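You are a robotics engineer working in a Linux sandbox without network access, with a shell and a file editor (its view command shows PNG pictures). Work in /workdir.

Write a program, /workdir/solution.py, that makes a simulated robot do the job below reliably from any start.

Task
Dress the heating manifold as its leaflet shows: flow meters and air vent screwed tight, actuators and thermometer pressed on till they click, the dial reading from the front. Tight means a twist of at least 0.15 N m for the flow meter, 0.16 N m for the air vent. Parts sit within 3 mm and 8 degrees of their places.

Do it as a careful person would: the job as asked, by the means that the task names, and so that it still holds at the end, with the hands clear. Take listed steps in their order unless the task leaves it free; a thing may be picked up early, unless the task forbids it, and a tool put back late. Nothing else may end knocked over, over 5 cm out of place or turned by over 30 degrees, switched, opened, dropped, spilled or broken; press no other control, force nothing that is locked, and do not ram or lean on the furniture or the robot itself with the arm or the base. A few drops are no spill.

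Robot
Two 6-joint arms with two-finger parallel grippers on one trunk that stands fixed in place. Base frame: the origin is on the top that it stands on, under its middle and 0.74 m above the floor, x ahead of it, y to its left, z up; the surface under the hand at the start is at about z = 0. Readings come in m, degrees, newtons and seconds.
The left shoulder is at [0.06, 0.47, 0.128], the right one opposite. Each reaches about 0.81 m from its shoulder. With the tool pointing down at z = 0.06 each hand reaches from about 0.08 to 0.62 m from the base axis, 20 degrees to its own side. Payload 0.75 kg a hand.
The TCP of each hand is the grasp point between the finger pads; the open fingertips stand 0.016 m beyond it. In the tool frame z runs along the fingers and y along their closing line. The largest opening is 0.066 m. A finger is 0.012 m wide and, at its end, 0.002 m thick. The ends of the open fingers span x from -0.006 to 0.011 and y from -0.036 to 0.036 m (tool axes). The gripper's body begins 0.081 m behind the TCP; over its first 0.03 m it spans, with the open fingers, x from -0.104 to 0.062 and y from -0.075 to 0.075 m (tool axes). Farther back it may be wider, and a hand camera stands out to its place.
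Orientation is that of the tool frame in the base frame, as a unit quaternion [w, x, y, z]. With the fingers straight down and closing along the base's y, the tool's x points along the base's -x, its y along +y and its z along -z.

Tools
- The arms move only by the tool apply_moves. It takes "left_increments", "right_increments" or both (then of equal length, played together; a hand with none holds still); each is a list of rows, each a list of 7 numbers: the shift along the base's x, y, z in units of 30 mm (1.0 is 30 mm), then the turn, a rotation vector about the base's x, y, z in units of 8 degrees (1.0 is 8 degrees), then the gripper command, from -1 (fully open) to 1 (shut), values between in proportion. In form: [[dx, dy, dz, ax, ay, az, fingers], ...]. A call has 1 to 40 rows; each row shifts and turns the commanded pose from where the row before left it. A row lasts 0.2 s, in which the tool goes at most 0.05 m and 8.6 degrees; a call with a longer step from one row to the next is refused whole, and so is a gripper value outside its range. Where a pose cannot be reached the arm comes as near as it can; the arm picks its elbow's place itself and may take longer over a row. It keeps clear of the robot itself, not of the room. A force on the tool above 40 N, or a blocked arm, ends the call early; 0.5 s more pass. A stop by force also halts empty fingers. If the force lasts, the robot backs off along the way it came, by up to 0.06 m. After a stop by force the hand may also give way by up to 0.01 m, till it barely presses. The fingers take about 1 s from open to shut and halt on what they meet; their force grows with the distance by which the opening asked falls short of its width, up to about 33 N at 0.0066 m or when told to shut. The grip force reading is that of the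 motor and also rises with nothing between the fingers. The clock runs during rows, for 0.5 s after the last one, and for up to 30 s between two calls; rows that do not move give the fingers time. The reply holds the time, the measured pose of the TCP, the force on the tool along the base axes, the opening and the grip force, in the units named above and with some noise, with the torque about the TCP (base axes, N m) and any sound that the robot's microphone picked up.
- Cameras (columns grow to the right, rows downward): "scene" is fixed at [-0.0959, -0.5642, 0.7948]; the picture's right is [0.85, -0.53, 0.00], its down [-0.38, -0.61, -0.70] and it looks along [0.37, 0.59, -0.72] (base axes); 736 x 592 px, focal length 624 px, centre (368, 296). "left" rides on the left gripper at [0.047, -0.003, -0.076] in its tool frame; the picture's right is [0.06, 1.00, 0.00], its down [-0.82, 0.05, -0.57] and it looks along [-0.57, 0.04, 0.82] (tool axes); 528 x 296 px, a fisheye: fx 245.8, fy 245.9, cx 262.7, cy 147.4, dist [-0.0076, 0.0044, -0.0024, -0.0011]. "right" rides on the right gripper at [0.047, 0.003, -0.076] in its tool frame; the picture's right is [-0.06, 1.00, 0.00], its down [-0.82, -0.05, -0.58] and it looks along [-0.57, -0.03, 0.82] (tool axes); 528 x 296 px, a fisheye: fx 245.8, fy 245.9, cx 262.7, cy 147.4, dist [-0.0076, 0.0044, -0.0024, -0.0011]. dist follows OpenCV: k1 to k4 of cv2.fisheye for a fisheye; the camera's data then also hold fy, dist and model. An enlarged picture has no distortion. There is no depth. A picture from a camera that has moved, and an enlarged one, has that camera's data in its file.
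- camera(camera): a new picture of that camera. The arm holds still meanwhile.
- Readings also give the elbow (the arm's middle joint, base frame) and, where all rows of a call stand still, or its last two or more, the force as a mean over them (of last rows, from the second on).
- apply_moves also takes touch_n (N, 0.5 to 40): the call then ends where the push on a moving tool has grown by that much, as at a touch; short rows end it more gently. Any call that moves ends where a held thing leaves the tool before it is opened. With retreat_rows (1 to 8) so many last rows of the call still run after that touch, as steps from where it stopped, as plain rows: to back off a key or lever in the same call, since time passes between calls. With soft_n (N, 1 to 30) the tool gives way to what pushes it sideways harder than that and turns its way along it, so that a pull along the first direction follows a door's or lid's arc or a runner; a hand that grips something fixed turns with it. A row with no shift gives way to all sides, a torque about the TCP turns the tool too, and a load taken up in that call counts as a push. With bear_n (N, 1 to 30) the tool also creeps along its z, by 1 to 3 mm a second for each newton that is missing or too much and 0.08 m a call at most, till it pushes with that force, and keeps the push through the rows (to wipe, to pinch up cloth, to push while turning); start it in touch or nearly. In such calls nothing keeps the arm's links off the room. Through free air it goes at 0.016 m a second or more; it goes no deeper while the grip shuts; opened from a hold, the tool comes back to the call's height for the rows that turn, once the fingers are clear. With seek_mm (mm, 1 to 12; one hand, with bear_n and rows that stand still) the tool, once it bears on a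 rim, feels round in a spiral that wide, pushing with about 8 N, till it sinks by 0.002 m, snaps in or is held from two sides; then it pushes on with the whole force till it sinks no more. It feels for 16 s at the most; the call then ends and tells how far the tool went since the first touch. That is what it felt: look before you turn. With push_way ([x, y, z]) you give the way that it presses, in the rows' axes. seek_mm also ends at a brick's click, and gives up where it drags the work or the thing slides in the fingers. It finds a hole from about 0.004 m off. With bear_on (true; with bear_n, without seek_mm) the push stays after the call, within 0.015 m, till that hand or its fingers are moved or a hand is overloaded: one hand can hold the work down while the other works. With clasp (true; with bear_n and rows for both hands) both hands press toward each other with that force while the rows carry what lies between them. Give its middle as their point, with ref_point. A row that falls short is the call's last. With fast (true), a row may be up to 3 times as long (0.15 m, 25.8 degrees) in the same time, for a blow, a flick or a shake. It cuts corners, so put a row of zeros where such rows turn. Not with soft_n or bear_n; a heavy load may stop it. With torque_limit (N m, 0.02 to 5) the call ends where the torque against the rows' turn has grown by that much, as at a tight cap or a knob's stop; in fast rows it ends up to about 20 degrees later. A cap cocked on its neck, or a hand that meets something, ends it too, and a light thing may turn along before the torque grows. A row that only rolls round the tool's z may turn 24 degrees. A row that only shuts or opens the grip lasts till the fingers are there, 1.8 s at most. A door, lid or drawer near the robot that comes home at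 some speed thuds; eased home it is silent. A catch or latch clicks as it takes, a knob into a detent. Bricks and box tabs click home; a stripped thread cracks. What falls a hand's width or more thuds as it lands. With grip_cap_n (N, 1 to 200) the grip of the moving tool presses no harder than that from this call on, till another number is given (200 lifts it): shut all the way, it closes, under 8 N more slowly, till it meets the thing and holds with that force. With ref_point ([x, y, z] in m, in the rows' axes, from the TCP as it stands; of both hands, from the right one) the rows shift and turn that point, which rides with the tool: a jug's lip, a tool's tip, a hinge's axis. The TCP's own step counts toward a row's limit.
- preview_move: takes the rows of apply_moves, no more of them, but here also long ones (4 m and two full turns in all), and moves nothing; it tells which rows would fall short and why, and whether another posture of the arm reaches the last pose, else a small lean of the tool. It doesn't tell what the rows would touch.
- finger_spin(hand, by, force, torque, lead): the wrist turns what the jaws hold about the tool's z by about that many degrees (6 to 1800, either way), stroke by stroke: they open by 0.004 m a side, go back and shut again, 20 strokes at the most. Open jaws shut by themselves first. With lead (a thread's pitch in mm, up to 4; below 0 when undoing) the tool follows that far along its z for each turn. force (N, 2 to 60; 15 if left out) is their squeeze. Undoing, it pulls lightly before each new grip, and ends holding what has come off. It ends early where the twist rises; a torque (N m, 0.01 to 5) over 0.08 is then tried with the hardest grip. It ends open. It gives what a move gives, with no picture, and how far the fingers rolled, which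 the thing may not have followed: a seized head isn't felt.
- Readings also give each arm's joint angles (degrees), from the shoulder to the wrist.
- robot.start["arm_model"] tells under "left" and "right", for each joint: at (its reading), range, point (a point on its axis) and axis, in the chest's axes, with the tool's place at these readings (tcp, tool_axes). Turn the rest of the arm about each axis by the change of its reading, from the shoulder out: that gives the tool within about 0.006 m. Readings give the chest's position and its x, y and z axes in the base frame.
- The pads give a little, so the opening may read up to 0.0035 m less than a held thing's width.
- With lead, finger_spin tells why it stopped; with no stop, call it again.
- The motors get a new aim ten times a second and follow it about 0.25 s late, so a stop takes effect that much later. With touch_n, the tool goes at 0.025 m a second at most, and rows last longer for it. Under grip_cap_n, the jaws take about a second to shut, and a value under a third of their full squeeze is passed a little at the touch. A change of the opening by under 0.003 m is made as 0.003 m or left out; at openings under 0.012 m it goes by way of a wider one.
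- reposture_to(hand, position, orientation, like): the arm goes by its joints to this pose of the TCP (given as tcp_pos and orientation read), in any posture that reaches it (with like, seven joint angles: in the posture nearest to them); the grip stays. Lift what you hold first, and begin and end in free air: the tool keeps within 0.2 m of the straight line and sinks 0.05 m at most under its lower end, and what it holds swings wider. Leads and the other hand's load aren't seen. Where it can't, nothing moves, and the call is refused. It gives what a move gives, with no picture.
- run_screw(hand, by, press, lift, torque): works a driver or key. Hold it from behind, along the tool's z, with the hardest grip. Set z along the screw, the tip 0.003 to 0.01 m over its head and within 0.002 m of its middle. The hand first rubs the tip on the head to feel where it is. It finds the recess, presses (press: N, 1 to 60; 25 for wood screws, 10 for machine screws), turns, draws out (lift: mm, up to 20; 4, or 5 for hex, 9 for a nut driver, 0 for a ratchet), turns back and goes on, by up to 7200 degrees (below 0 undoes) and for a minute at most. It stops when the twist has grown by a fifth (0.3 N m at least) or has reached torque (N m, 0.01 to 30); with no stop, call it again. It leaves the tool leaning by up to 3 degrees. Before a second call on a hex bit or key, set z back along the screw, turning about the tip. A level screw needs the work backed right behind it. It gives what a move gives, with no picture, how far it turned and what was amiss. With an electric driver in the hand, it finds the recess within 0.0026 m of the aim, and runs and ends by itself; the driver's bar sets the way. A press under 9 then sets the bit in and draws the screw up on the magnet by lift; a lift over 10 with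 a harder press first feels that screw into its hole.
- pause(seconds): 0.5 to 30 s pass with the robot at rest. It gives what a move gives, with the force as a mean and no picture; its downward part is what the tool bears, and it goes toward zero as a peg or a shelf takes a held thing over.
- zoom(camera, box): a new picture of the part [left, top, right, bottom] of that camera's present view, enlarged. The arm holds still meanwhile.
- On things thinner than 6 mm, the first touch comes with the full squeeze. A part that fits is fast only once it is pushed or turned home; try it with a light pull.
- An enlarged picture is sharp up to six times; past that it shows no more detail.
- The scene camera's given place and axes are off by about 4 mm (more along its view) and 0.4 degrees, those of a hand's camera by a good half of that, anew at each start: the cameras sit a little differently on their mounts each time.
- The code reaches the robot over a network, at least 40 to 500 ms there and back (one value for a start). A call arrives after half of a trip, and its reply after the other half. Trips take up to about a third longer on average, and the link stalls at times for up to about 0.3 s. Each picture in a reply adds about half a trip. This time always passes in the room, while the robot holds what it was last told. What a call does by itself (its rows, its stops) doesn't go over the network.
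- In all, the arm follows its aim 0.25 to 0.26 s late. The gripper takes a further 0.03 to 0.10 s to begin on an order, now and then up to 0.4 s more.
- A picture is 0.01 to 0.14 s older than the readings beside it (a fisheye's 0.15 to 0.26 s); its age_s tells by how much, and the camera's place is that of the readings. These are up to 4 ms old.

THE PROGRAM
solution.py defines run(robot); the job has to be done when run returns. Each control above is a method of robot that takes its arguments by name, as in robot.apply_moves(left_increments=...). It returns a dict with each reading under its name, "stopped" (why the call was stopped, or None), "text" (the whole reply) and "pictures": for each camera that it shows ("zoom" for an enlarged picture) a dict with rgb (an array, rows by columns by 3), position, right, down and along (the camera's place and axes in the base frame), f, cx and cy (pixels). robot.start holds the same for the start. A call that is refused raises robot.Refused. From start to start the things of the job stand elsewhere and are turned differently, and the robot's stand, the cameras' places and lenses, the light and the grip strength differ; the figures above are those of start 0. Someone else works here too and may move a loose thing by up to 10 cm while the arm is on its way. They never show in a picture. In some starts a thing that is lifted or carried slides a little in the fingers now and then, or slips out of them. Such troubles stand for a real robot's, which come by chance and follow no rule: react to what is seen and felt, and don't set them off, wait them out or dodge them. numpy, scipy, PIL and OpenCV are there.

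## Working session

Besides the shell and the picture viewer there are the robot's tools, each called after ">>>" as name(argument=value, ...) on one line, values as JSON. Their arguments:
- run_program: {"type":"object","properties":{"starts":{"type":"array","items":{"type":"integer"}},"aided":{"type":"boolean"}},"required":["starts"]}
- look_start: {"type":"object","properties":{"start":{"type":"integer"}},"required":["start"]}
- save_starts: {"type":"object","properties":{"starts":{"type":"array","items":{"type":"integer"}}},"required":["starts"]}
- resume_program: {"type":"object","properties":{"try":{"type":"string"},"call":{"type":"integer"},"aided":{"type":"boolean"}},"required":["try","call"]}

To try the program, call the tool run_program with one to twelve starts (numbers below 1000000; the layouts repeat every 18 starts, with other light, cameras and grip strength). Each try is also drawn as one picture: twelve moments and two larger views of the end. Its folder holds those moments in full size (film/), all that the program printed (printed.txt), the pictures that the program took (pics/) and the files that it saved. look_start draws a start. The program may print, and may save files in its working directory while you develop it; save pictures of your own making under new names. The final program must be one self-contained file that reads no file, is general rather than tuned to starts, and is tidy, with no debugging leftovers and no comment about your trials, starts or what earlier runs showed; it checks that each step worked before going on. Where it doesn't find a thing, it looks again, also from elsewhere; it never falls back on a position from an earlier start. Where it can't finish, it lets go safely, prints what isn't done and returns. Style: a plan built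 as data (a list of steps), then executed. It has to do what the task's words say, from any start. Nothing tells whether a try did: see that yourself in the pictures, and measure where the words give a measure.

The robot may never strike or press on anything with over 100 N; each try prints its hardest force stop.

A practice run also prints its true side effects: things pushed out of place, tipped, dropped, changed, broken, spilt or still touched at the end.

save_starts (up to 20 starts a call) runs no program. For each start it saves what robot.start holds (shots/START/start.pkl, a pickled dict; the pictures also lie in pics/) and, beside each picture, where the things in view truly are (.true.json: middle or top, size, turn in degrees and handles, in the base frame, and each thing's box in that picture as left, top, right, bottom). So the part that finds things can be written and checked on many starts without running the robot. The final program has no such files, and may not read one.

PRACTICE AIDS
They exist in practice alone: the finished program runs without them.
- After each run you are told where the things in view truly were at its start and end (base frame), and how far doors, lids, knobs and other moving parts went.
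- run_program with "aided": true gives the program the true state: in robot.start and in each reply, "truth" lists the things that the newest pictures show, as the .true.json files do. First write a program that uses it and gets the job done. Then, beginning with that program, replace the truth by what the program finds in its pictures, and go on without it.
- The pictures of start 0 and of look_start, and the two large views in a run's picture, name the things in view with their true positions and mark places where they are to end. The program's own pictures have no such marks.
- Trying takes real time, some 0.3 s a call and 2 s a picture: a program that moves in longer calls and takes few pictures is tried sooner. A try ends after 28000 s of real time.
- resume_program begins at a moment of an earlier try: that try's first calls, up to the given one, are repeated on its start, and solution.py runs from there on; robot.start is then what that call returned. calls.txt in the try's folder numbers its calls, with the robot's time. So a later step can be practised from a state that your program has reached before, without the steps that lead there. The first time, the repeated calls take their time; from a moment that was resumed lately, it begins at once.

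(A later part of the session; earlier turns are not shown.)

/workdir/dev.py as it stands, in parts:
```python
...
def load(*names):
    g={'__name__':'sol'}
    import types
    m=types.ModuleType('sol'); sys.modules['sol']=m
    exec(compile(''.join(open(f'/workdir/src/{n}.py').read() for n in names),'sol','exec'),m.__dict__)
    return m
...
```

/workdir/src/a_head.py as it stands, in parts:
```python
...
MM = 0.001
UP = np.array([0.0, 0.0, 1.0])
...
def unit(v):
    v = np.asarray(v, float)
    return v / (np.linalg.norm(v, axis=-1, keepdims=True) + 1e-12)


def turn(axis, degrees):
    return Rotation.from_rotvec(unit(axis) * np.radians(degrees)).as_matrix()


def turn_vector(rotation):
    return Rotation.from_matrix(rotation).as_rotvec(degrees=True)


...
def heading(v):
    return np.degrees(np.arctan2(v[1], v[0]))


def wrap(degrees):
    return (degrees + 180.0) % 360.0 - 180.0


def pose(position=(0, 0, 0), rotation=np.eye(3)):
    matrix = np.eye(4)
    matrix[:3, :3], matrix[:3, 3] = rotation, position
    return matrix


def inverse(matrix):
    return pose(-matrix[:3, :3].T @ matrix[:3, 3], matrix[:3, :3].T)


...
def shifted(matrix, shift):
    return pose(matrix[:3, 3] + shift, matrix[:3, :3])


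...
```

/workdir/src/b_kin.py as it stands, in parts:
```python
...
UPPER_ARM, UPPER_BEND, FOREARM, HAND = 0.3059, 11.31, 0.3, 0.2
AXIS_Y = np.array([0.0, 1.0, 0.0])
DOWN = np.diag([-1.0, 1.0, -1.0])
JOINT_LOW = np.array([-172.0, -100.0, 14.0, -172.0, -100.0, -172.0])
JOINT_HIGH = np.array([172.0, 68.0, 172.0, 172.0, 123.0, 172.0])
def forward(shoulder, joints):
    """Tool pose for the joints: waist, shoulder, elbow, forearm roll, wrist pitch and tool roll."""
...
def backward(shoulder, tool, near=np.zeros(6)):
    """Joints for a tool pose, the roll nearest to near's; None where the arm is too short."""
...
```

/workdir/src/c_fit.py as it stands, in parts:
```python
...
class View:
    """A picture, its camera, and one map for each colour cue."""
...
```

View /workdir/tmp/a.png

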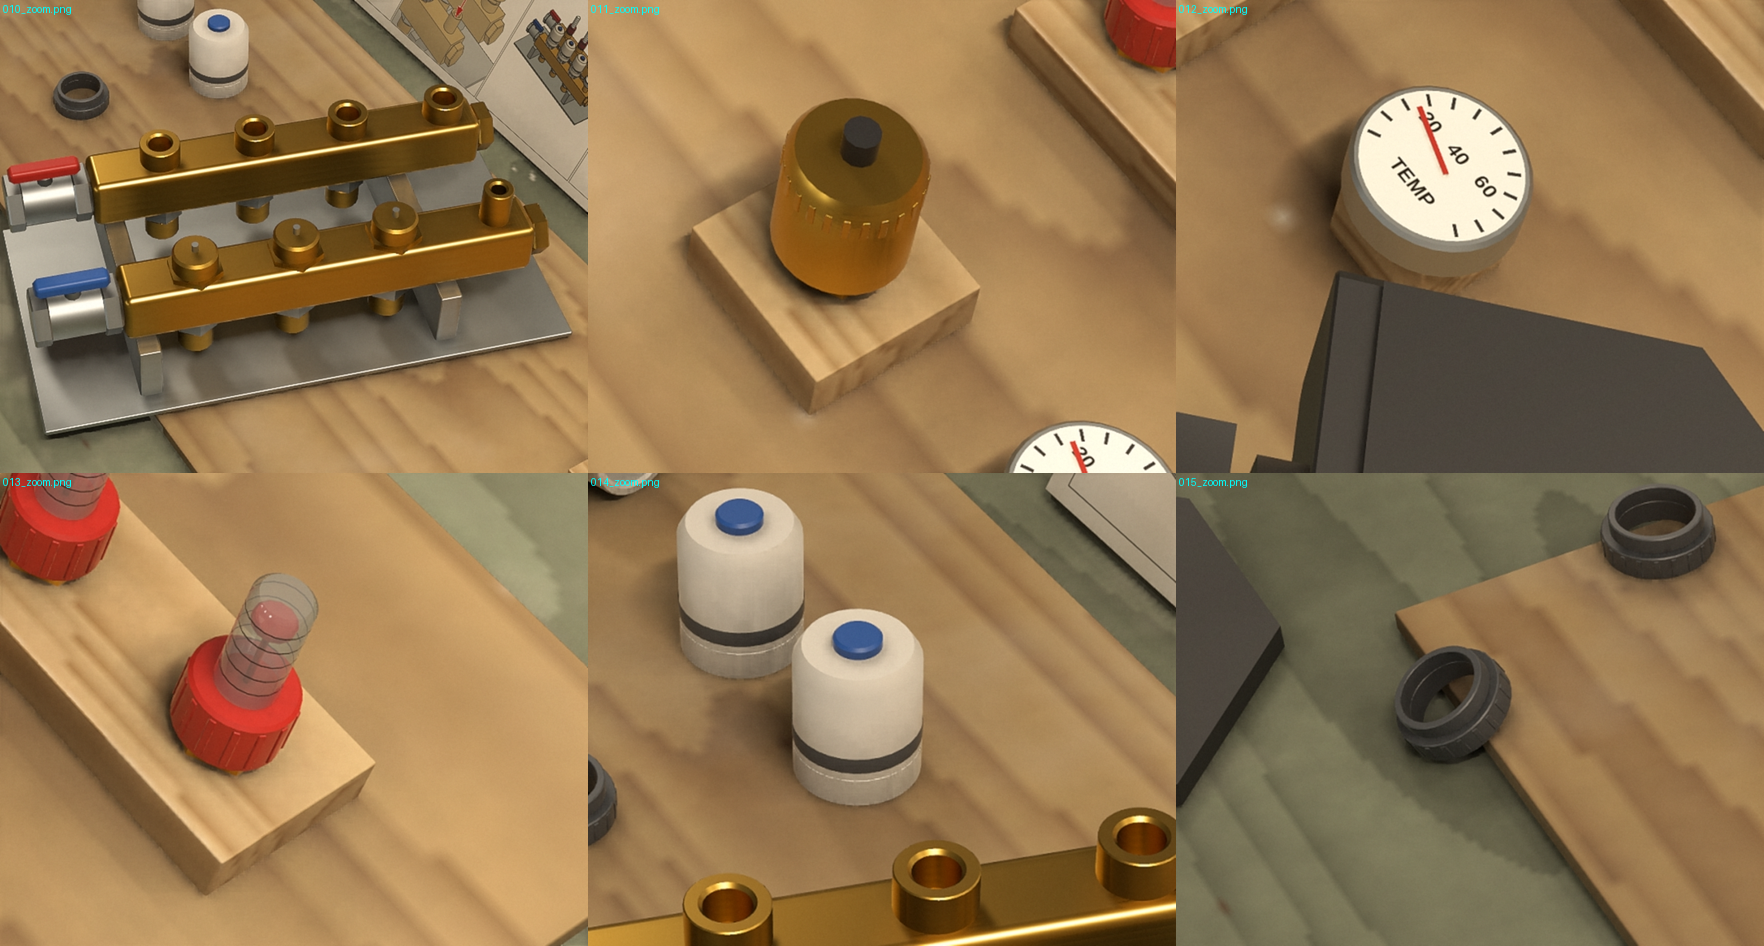

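View /workdir/tmp/b.png

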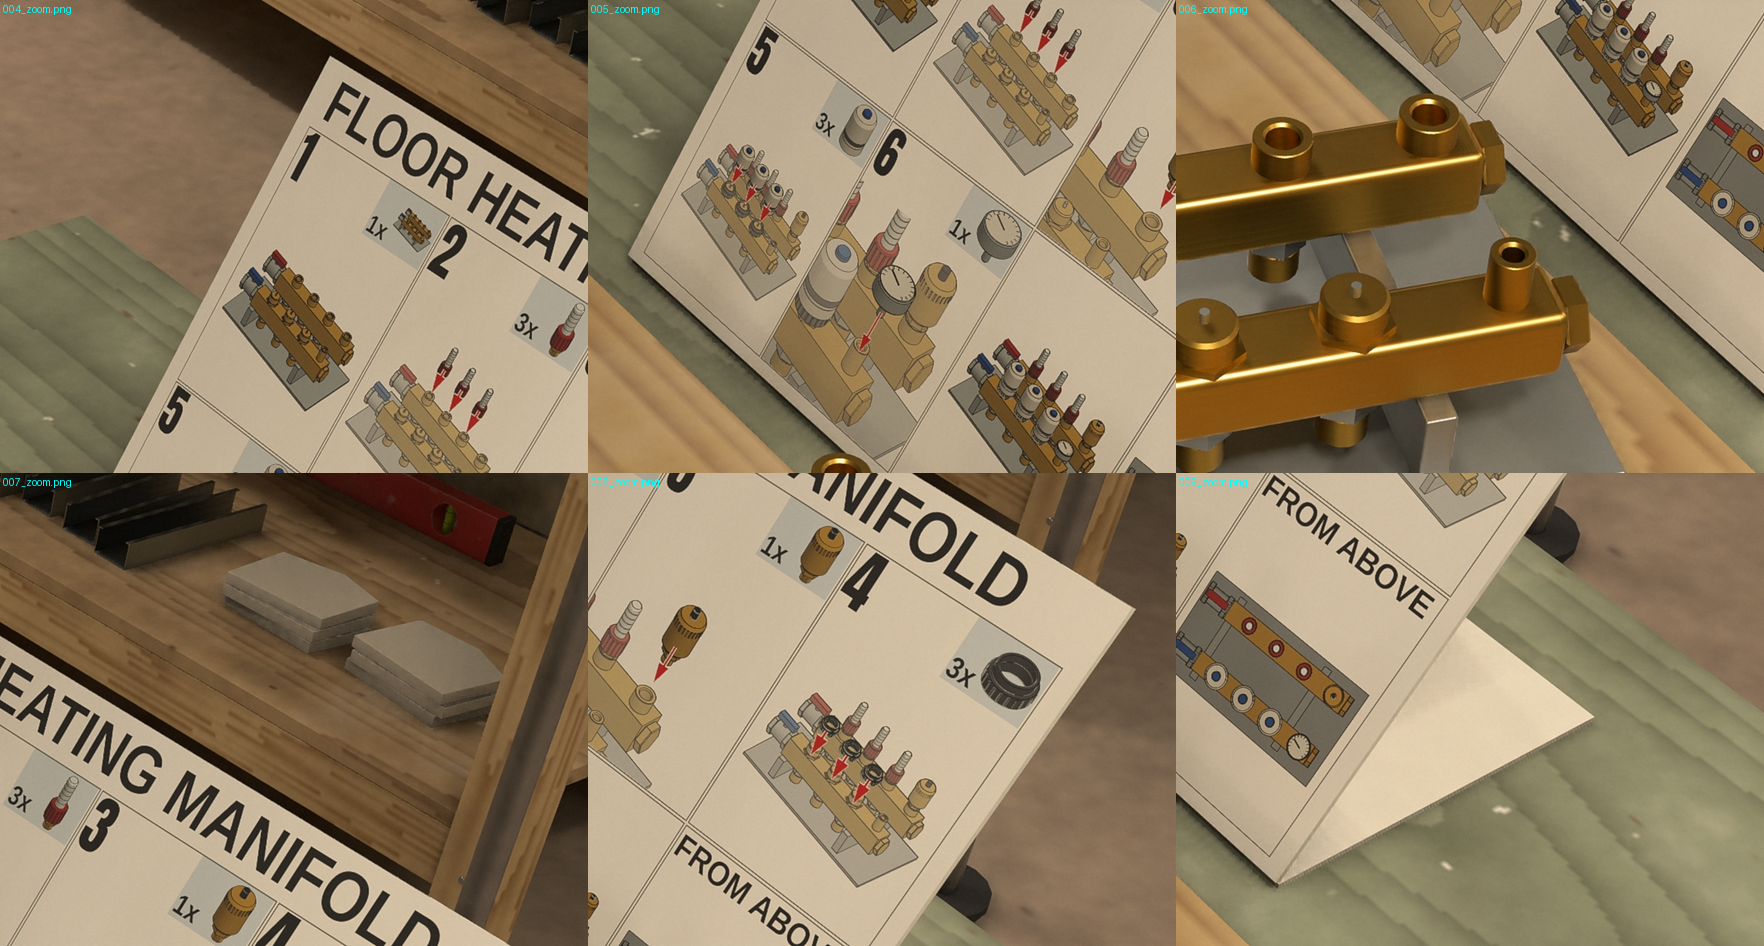

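```bash
cd /workdir && python3 - <<'E'
import pickle,numpy as np,json,glob,cv2
from PIL import Image
s=pickle.load(open('shots/0/start.pkl','rb'))
print({k:(v if k not in('pictures','text','arm_model','truth') else '...') for k,v in s.items()})
print(s['arm_model']['left'])
print({k:v for k,v in s['pictures']['left'].items() if k!='rgb'})
ims=[]
for n in range(18):
    T={}
    for f in glob.glob(f'shots/{n}/pics/*.true.json'):
        for t in json.load(open(f))['things']: T[(t['name'],tuple(t['centre']))]=t
    im=np.full((300,440,3),255,np.uint8)
    px=lambda x,y:(int(220-y*380),int(280-x*380))
    for sy in(.47,-.47): cv2.circle(im,px(.06,sy),int(.56*380),(200,200,200),1); cv2.circle(im,px(.06,sy),20,(0,0,0),1)
    for t in T.values():
        c,sz,yw=t['centre'],t['size'],np.radians(t['yaw']); R=np.array([[np.cos(yw),-np.sin(yw)],[np.sin(yw),np.cos(yw)]])
        col={'adapter ring':(0,0,0),'actuator':(0,0,255),'flow meter':(255,0,0),'air vent':(200,150,0),'dial thermometer':(0,150,0)}.get(t['name'])
        if col: cv2.circle(im,px(*c[:2]),int(sz[0]*190),col,1 if t['tilt']>10 else -1)
        else:
            P=np.array([px(*(c[:2]+R@(np.array([a,b])*sz[:2]/2))) for a,b in((1,1),(1,-1),(-1,-1),(-1,1))]); cv2.polylines(im,[P],True,(120,80,0),1)
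            if t['name']=='heating manifold':
                for x in(-.065,-.005,.055,.118):
                    cv2.circle(im,px(*(c[:2]+R@[x,.0475])),3,(255,0,0) if x<.1 else (200,150,0),-1); cv2.circle(im,px(*(c[:2]+R@[x,-.0475])),3,(0,0,255) if x<.1 else (0,150,0),-1)
    cv2.putText(im,str(n),(5,20),0,.7,(0,0,0),2); cv2.rectangle(im,(0,0),(439,299),(0,0,0)); ims.append(im)
ims+=[ims[0]*0]*2
Image.fromarray(np.vstack([np.hstack(ims[i*4:i*4+4]) for i in range(5)])).save('tmp/layouts.png')
E
```

```text
{'stopped': None, 'text': '...', 'time_s': 0.0, 'left_tcp_pos': [0.2996, 0.1873, 0.2608], 'left_orientation': [-0.004, 0.002, 1.0, 0.005], 'left_wrist_force': [0.6, 0.9, -0.5], 'left_moment': [0.03, 0.03, -0.03], 'left_width': 0.066, 'left_finger_force': 0.0, 'left_joint angles': [49.7, 3.1, 0.0, 79.9, 0.0, 97.8, 49.5], 'left_elbow': [0.1089, 0.4119, 0.424], 'right_tcp_pos': [0.3453, -0.0745, 0.2592], 'right_orientation': [-0.005, -0.002, 1.0, -0.007], 'right_wrist_force': [0.0, 0.0, -0.5], 'right_moment': [0.03, -0.04, 0.0], 'right_width': 0.066, 'right_finger_force': 0.0, 'right_joint angles': [54.2, 32.7, 0.0, 35.6, 0.1, 112.6, 53.9], 'right_elbow': [0.184, -0.2981, 0.3479], 'chest position': [0.0001, 0.0001, 0.128], 'chest axes': [[1.0, 0.0, 0.0], [0.0, 1.0, 0.0], [0.0, 0.0, 1.0]], 'pictures': '...', 'arm_model': '...'}
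{'at': [49.68, 3.14, 0.0, 79.91, 0.05, 97.8, 49.49], 'range': [[-175.0, 175.0], [-104.0, 70.0], [0.0, 0.0], [2.0, 178.0], [-175.0, 175.0], [-105.0, 126.0], [-175.0, 175.0]], 'point': [[0.06, 0.47, -0.048], [0.06, 0.47, 0.0], [0.06, 0.47, 0.0], [0.1091, 0.4121, 0.2963], [0.2376, 0.2608, 0.3205], [0.3018, 0.1851, 0.3326], [0.3007, 0.1862, 0.2279]], 'axis': [[0.0, 0.0, -1.0], [0.7625, 0.647, 0.0], [0.0, 0.0, 0.0], [0.7625, 0.647, 0.0], [-0.6423, 0.7569, -0.121], [0.7625, 0.6469, -0.0008], [0.0102, -0.0108, 0.9999]], 'slides': [False, False, False, False, False, False, False], 'tcp': [0.2998, 0.1872, 0.1329], 'tool_axes': [[-1.0, 0.0026, 0.0095], [0.0027, 0.9999, 0.0108], [-0.0094, 0.0108, -0.9999]]}
{'position': array([0.2551, 0.184 , 0.3374]), 'right': array([-0.058 ,  0.9982,  0.0115]), 'down': array([0.8222, 0.0412, 0.5676]), 'along': array([ 0.5662,  0.0424, -0.8231]), 'f': 245.8, 'cx': 262.7, 'cy': 147.4, 'fy': 245.9, 'dist': array([-0.0076,  0.0044, -0.0024, -0.0011]), 'model': 'fisheye', 'age_s': 0.233}
```

View /workdir/tmp/layouts.png

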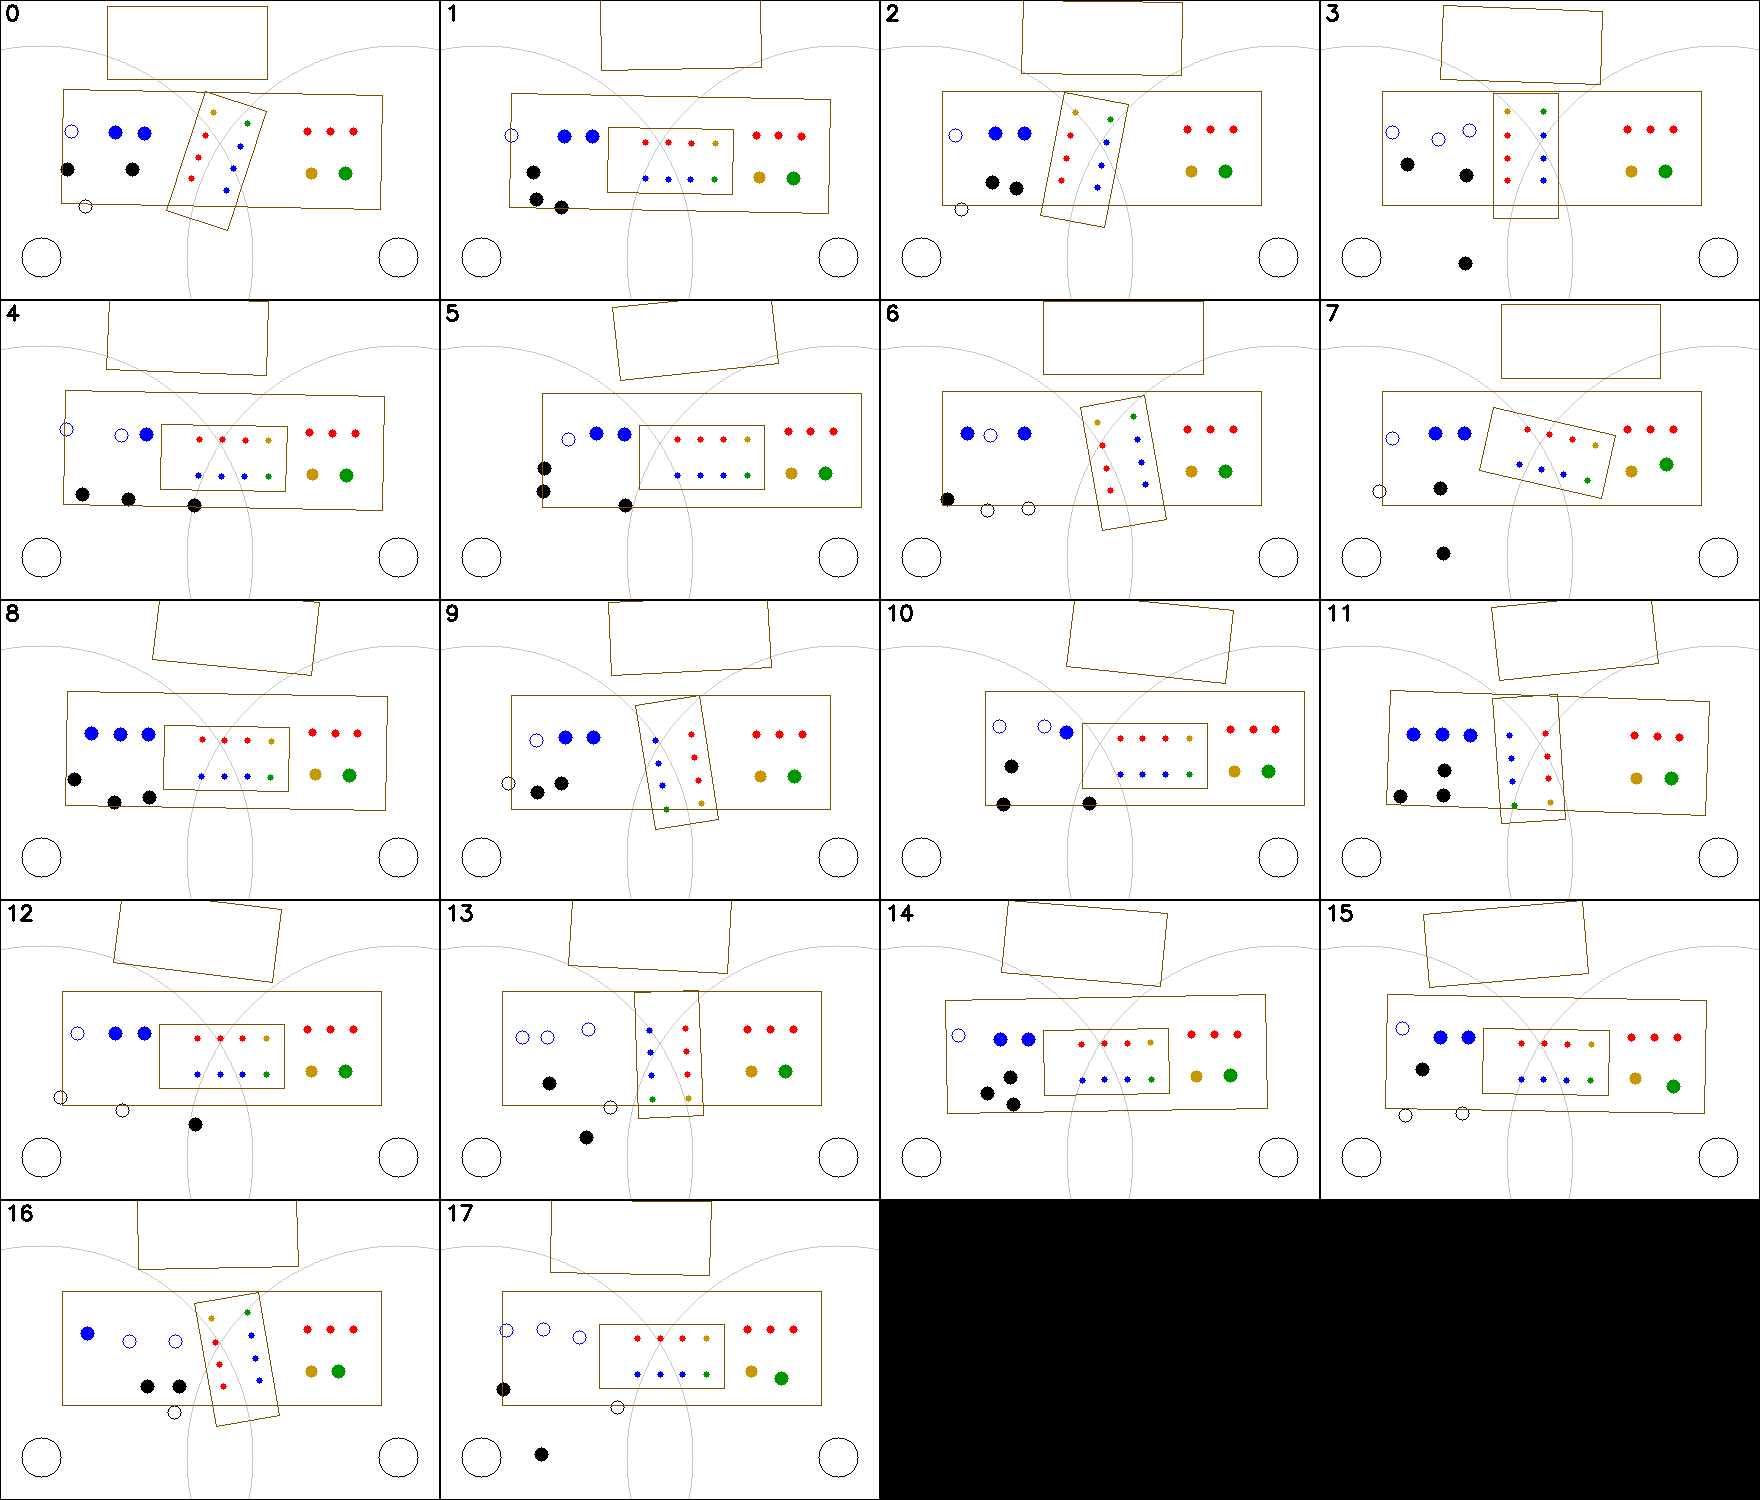

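```bash
cd /workdir && cat > src/d_arm.py <<'E'
# ---------------------------------------------------------------- the arms

STIFFNESS = np.array([2.0, 3.1, 3.3, 0.65, 1.2, 0.15])          # N m for each degree
FRICTION = np.array([[-0.15, -2.4, -1.55, -0.12, -0.3, -0.02], [0.15, 1.2, 1.2, 0.12, 0.3, 0.02]])
OPENING = 66 * MM


class Setback(Exception):
    """A step did not go as it should."""


class Arm:
    """One arm: its readings, where its tool truly is, and moves that make up for the joints' friction."""

    def __init__(self, rig, name, start):
        self.rig, self.name = rig, name
        self.signs = np.array([-1, 1, 1, -1, 1, -1]) if name == "left" else np.ones(6)
        self.errors = np.zeros(len(ERROR_SPREAD))
        self.fingers = -1.0
        self.shoulder = np.array(start["arm_model"][name]["point"][1]) + start["chest position"]
        self.read(start)
        picture = start["pictures"][name]
        self.mount = inverse(self.reading) @ camera_pose(picture)

    def read(self, reply):
        w, x, y, z = reply[self.name + "_orientation"]
        self.reading = pose(reply[self.name + "_tcp_pos"], Rotation.from_quat([x, y, z, w]).as_matrix())
        self.joints = np.array(reply[self.name + "_joint angles"])[[0, 1, 3, 4, 5, 6]] * self.signs
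        self.width = reply[self.name + "_width"]
        self.squeeze = reply[self.name + "_finger_force"]
        self.force = np.array(reply[self.name + "_wrist_force"])
        self.moment = np.array(reply[self.name + "_moment"])

    @property
    def tool(self):
        return self.true_tool(self.joints, self.reading, self.errors)

    @property
    def camera(self):
        return self.true_camera(self.joints, self.reading, self.errors)

    def true_tool(self, joints, reading, errors):
        return (forward(self.shoulder, joints + errors[:6]) @ inverse(forward(self.shoulder, joints)) @ reading)

    def true_camera(self, joints, reading, errors):
        return self.true_tool(joints, reading, errors) @ shifted(self.mount, errors[6:9]) @ pose(
            rotation=Rotation.from_rotvec(errors[9:12], degrees=True).as_matrix())

    def joints_for(self, tool, near=None):
        """The joint readings at which the tool truly has this pose; None if it can't."""
        near = self.joints if near is None else near
        joints = backward(self.shoulder, tool, near + self.errors[:6])
        if joints is None:
            return None
        joints = joints - self.errors[:6]
        joints[5] = wrap(joints[5])
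        return joints if (JOINT_LOW < joints).all() and (joints < JOINT_HIGH).all() else None

    def torques(self):
        """What each motor gives beyond holding the arm up."""
        wrench = np.concatenate([self.force, self.moment])
        here = forward(self.shoulder, self.joints) @ pose((0, 0, -HAND))
        slopes = []
        for step in np.eye(6) * 0.01:
            there = forward(self.shoulder, self.joints + step) @ pose((0, 0, -HAND))
            slopes.append(np.concatenate([np.degrees(there[:3, 3] - here[:3, 3]),
                                          turn_vector(there[:3, :3] @ here[:3, :3].T)]) / 0.01)
        return -np.array(slopes) @ wrench

    def path(self, waypoints, step):
        """Joint readings along straight lines of the wrist through the waypoints."""
        path = [self.joints]
        for tool in waypoints:
            start, end = path[-1], self.joints_for(tool, path[-1])
            if end is None:
                raise Setback(f"the {self.name} arm can't reach {tool[:3, 3].round(3)}")
            a, b = (forward(self.shoulder, joints) @ pose((0, 0, -HAND)) for joints in (start, end))
            swing = np.abs(end - start)[3:].max() / 5 + abs(end[0] - start[0]) / 12
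            count = int(np.ceil(max(np.linalg.norm(b[:3, 3] - a[:3, 3]) / step, swing, 1)))
            for share in np.arange(1, count) / count:
                joints = start + share * (end - start)
                wrist = pose(a[:3, 3] + share * (b[:3, 3] - a[:3, 3]), forward(self.shoulder, joints)[:3, :3])
                path.append(backward(self.shoulder, wrist @ pose((0, 0, HAND)), joints))
            path.append(end)
        return path

    def rows(self, path, relax=True):
        """Rows along a joint path, each joint's command leading it by what its friction takes."""
        lead = self.torques() / STIFFNESS
        commands = [forward(self.shoulder, path[0] + lead)]
        for before, after in zip(path, path[1:]):
            moves = np.abs(after - before) > 0.03
            friction = np.where(after > before, FRICTION[1], FRICTION[0])
            lead = np.where(moves, friction / STIFFNESS, lead)
            commands.append(forward(self.shoulder, after + lead))
        return [row for a, b in zip(commands, commands[1:]) for row in self.rows_between(a, b)]

    def rows_between(self, a, b):
        shift, swing = b[:3, 3] - a[:3, 3], turn_vector(b[:3, :3] @ a[:3, :3].T)
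        count = int(np.ceil(max(np.linalg.norm(shift) / 0.048, np.linalg.norm(swing) / 8.4, 1)))
        return [[*shift / count / 0.03, *swing / count / 8, self.fingers]] * count

    def still(self, count=2):
        return [[0, 0, 0, 0, 0, 0, self.fingers]] * count

    def play(self, rows, **options):
        """Run rows, in as many calls as they need; gives the last reply."""
        for first in range(0, len(rows), 40):
            some = [[float(x) for x in row] for row in rows[first:first + 40]]
            reply = self.rig.call("apply_moves", **{self.name + "_increments": some}, **options)
            if reply["stopped"]:
                break
        return reply

    def move(self, *waypoints, step=0.04, **options):
        return self.play(self.rows(self.path(waypoints, step)) + self.still(), **options)

    def miss(self, tool):
        """How far the tool is from a pose, with a degree counted as a millimetre."""
        here = self.tool
        return max(np.linalg.norm(tool[:3, 3] - here[:3, 3]),
                   np.linalg.norm(turn_vector(tool[:3, :3] @ here[:3, :3].T)) * MM)

    def settle(self, tool, within=0.8 * MM, tries=4):
        for _ in range(tries):
            if self.miss(tool) < within:
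                break
            self.move(tool, step=0.01)

    def open_to(self, width, **options):
        self.fingers = float(np.clip(1 - 2 * width / OPENING, -1, 1))
        return self.play(self.still(2), **options)


ERROR_SPREAD = np.array([2.0, 2.0, 2.0, 3.0, 3.0, 3.0, 2 * MM, 2 * MM, 2 * MM, 0.25, 0.25, 0.25])


def camera_pose(picture):
    axes = np.column_stack([picture["right"], picture["down"], picture["along"]])
    return pose(picture["position"], Rotation.from_matrix(axes).as_matrix())


E
cat > src/t_rig.py <<'E'
import pickle
class Rig:
    def __init__(self, robot):
        self.robot=robot; self.log=[]; self.last=robot.start
        self.arms=[Arm(self,n,robot.start) for n in ("left","right")]
        self.left,self.right=self.arms
    def call(self,name,**kw):
        r=getattr(self.robot,name)(**kw)
        if 'left_tcp_pos' in r:
            for a in self.arms: a.read(r)
        self.last=r
        self.log.append(dict(call=name,kw=kw,r=r,state={a.name:(a.joints,a.reading,a.errors.copy(),a.width) for a in self.arms},tag=getattr(self,'tag',None)))
        return r
    def shot(self,cam,box=None):
        r=self.call('camera',camera=cam) if box is None else self.call('zoom',camera=cam,box=[int(b) for b in box])
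        return View(list(r['pictures'].values())[0])
    def save(self): pickle.dump(dict(log=self.log,start=self.robot.start),open('log.pkl','wb'))
def tilted(arm,point,tilt=0,roll=0):
    """tool at point, leaning outward by tilt, rolled about the vertical from radial"""
    h=heading(np.asarray(point)-arm.shoulder)
    return pose(point,turn(UP,h+roll)@turn(AXIS_Y,-tilt)@DOWN)
def truth(r,name): return [t for t in r['truth'] if t['name']==name]
E
cat > src/t3.py <<'E'
def run(robot):
    rig=Rig(robot); rng=np.random.default_rng(2)
    M=truth(robot.start,'heating manifold')[0]; C=np.array([*M['centre'][:2],0.09])
    for a in rig.arms:
        home=tilted(a,a.shoulder*[1,1,0]+[0.26,0,0.25]); a.move(home)
    for a in rig.arms:
        home=tilted(a,a.shoulder*[1,1,0]+[0.26,0,0.25])
        d=unit((C-a.shoulder)*[1,1,0]); D=np.linalg.norm((C-a.shoulder)[:2])
        ms=[]
        for back,z,tilt,roll,side in [(0.25,0.25,25,0,0),(0.3,0.12,40,0,0),(0.18,0.3,10,0,0),(0.10,0.2,0,0,0),(0.05,0.18,0,0,0),(0.02,0.2,15,0,0),(0.08,0.18,0,50,-0.07),(0.08,0.18,0,-50,0.07),(0.03,0.18,0,90,-0.08),(0.03,0.18,0,-90,0.08),(0.0,0.2,25,0,0),(0.12,0.2,25,30,-0.08),(0.12,0.2,25,-30,0.08)]:
            p=C-back*d+side*np.cross(UP,d); p[2]=z
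            T=tilted(a,p,tilt,roll)
            if a.joints_for(T) is None: print('skip',back,z); continue
            rig.tag=('move',a.name)
            r=a.move(T); m=[a.miss(T)]
            if r['stopped']: print(r['stopped'])
            for k in range(2): a.move(T,step=0.01); m.append(a.miss(T))
            ms.append(m)
            rig.tag=('cal',a.name); rig.shot(a.name,[114,0,414,200])
        print((np.array(ms).T*1000).round(1))
        T=tilted(a,a.shoulder*[1,1,0]+[0.30,0,0.2]); a.move(T)
        if True:
            T=tilted(a,[0.3,0.36*np.sign(a.shoulder[1]),0.13],0,0); a.move(T)
            for w in (50,34,20,0,66):
                rig.tag=('fing',a.name); r=a.open_to(w*MM); a.play(a.still(3)); print(w,r[a.name+'_width'],a.width,end='; ')
                rig.shot(a.name,[114,0,414,296])
        a.move(home)
    rig.save()
E
cat src/a_head.py src/b_kin.py src/c_fit.py src/d_arm.py src/t_rig.py src/t3.py > solution.py
```

```text
(no output)
```

>>> run_program(starts=[12,9], aided=true)

```text
start 12: the program ran to its end; ended at 225 s after 142 calls; force stops 0; side effects: none; picture: runs/009_start12/film.png
truly, at the start (base frame, m): heating manifold middle [0.325, -0.005, 0.061], turned -90.0 degrees; adapter ring middle [0.146, 0.065, 0.008], turned 144.0 degrees; adapter ring middle [0.216, 0.421, 0.015], turned 7.0 degrees; adapter ring middle [0.182, 0.256, 0.013], turned 152.0 degrees; actuator middle [0.386, 0.374, 0.03], turned -134.0 degrees; actuator middle [0.385, 0.275, 0.036], turned -90.0 degrees; actuator middle [0.385, 0.2, 0.036], turned -90.0 degrees; flow meter middle [0.395, -0.23, 0.049], turned -90.0 degrees; flow meter middle [0.395, -0.29, 0.049], turned -90.0 degrees; flow meter middle [0.395, -0.35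, 0.049], turned -90.0 degrees; air vent middle [0.285, -0.24, 0.046], turned -90.0 degrees; dial thermometer middle [0.285, -0.33, 0.03], turned -90.0 degrees; manifold kit board middle [0.345, -0.005, 0.017], turned -90.0 degrees; manifold leaflet middle [0.642, 0.059, 0.133], turned -97.0 degrees
truly, at the end (base frame, m): heating manifold middle [0.325, -0.005, 0.061], turned -90.0 degrees; adapter ring middle [0.146, 0.065, 0.008], turned 144.0 degrees; adapter ring middle [0.216, 0.421, 0.015], turned 7.0 degrees; adapter ring middle [0.182, 0.256, 0.013], turned 152.0 degrees; actuator middle [0.386, 0.374, 0.03], turned -134.0 degrees; actuator middle [0.385, 0.275, 0.036], turned -90.0 degrees; actuator middle [0.385, 0.2, 0.036], turned -90.0 degrees; flow meter middle [0.395, -0.23, 0.049], turned -90.0 degrees; flow meter middle [0.395, -0.29, 0.049], turned -90.0 degrees; flow meter middle [0.395, -0.35, 0.049], turned -90.0 degrees; air vent middle [0.285, -0.24, 0.046], turned -90.0 degrees; dial thermometer middle [0.285, -0.33, 0.03], turned -90.0 degrees; wax tin middle [0.23, 0.635, 0.01], turned -90.0 degrees; yellow carton middle [0.265, 0.715, 0.009], turned -84.0 degrees; brown mailer right inner wall middle [0.103, 0.709, 0.002], turned to 0.0 degrees (shut 90.0, open 0.0); brown mailer right lid wing middle [0.276, 0.796, 0.002], turned to 0.0 degrees (shut 90.0, open 0.0)
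truly, parts that move: brown mailer right inner wall turns from 90 (shut) to 0 (open) degrees: 0 at the start, 0 to 0 on the way, 0 at the end; brown mailer right lid wing turns from 90 (shut) to 0 (open) degrees: 0 at the start, 0 to 0 on the way, 0 at the end
[[ 3.9  2.8  1.1  1.3  2.9  1.8  2.1  4.1  3.2  1.8  5.2 12.8  1.6]
 [ 1.6  1.6  0.2  3.5  3.9  5.7  1.1  2.3  2.8  3.1  3.8 12.   0.6]
 [ 2.4  1.8  0.9  2.4  2.6  2.1  1.7  2.7  2.8  5.3  2.2 11.4  1. ]]
50 0.0499 0.0499; 34 0.0339 0.0339; 20 0.02 0.02; 0 0.0 0.0; 66 0.0659 0.0659; [[ 2.7  5.   3.7  2.4  1.   1.2  2.9  2.6  1.9  4.9  5.2  2.6 11.5]
 [ 0.9  1.2  2.4  1.4  2.1  2.5  3.4  2.2  1.5  2.6  2.7  1.4 11.4]
 [ 1.7  2.2  1.3  3.   0.9  0.6  4.7  2.8  1.6  6.   2.   2.2 11.4]]
50 0.0499 0.0499; 34 0.0339 0.0339; 20 0.02 0.02; 0 0.0 0.0; 66 0.0656 0.0656;

start 9: the program ran to its end; ended at 218 s after 142 calls; force stops 0; side effects: none; picture: runs/009_start9/film.png
truly, at the start (base frame, m): heating manifold middle [0.31, -0.045, 0.061], turned -171.0 degrees; adapter ring middle [0.253, 0.398, 0.014], turned -23.0 degrees; adapter ring middle [0.229, 0.323, 0.017], turned 8.0 degrees; adapter ring middle [0.255, 0.259, 0.017], turned 45.0 degrees; actuator middle [0.366, 0.324, 0.03], turned 15.0 degrees; actuator middle [0.376, 0.25, 0.036], turned -90.0 degrees; actuator middle [0.376, 0.175, 0.036], turned -90.0 degrees; flow meter middle [0.383, -0.255, 0.049], turned -90.0 degrees; flow meter middle [0.383, -0.315, 0.049], turned -90.0 degrees; flow meter middle [0.383, -0.375, 0.049], turned -90.0 degrees; air vent middle [0.273, -0.264, 0.046], turned -90.0 degrees; dial thermometer middle [0.273, -0.354, 0.03], turned -90.0 degrees; manifold kit board middle [0.335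, -0.029, 0.017], turned -90.0 degrees; manifold leaflet middle [0.645, -0.078, 0.133], turned -87.0 degrees
truly, at the end (base frame, m): heating manifold middle [0.31, -0.045, 0.061], turned -171.0 degrees; adapter ring middle [0.253, 0.398, 0.014], turned -23.0 degrees; adapter ring middle [0.229, 0.323, 0.017], turned 8.0 degrees; adapter ring middle [0.255, 0.259, 0.017], turned 45.0 degrees; actuator middle [0.366, 0.324, 0.03], turned 15.0 degrees; actuator middle [0.376, 0.25, 0.036], turned -90.0 degrees; actuator middle [0.376, 0.175, 0.036], turned -90.0 degrees; flow meter middle [0.383, -0.255, 0.049], turned -90.0 degrees; flow meter middle [0.383, -0.315, 0.049], turned -90.0 degrees; flow meter middle [0.383, -0.375, 0.049], turned -90.0 degrees; air vent middle [0.273, -0.264, 0.046], turned -90.0 degrees; dial thermometer middle [0.273, -0.354, 0.03], turned -90.0 degrees; wax tin middle [0.23, 0.635, 0.01], turned -90.0 degrees; yellow carton middle [0.265, 0.715, 0.009], turned -84.0 degrees; brown mailer right inner wall middle [0.103, 0.709, 0.002], turned to 0.0 degrees (shut 90.0, open 0.0); brown mailer right lid wing middle [0.276, 0.796, 0.002], turned to 0.0 degrees (shut 90.0, open 0.0)
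truly, parts that move: brown mailer right inner wall turns from 90 (shut) to 0 (open) degrees: 0 at the start, 0 to 0 on the way, 0 at the end; brown mailer right lid wing turns from 90 (shut) to 0 (open) degrees: 0 at the start, 0 to 0 on the way, 0 at the end
[[ 2.6  2.4  5.1  3.1  3.9  2.4  1.8  2.6  8.2 15.3  6.3 27.4  3. ]
 [ 1.4  2.6  0.5  2.1  4.6  1.7  3.3  1.9  4.6  5.1  4.6 27.4  2.3]
 [ 1.3  1.6  2.3  2.3  2.6  2.1  2.   1.7  0.9  2.1  3.8 27.2  1. ]]
50 0.05 0.05; 34 0.034 0.034; 20 0.02 0.02; 0 0.0 0.0; 66 0.0659 0.0659; [[ 1.3  3.6  4.3  2.2  3.2  3.7  4.3  2.2  2.4  4.5  2.2  5.9 17.7]
 [ 1.5  1.9  2.4  1.7  2.8  2.1  1.3  0.5  2.   2.5  0.7  0.6 17.5]
 [ 2.1  1.3  0.2  1.5  1.3  2.2  1.7  0.4  1.6  2.5  1.   2.4 17.4]]
50 0.05 0.05; 34 0.034 0.034; 20 0.02 0.02; 0 0.0 0.0; 66 0.0659 0.0659;
```

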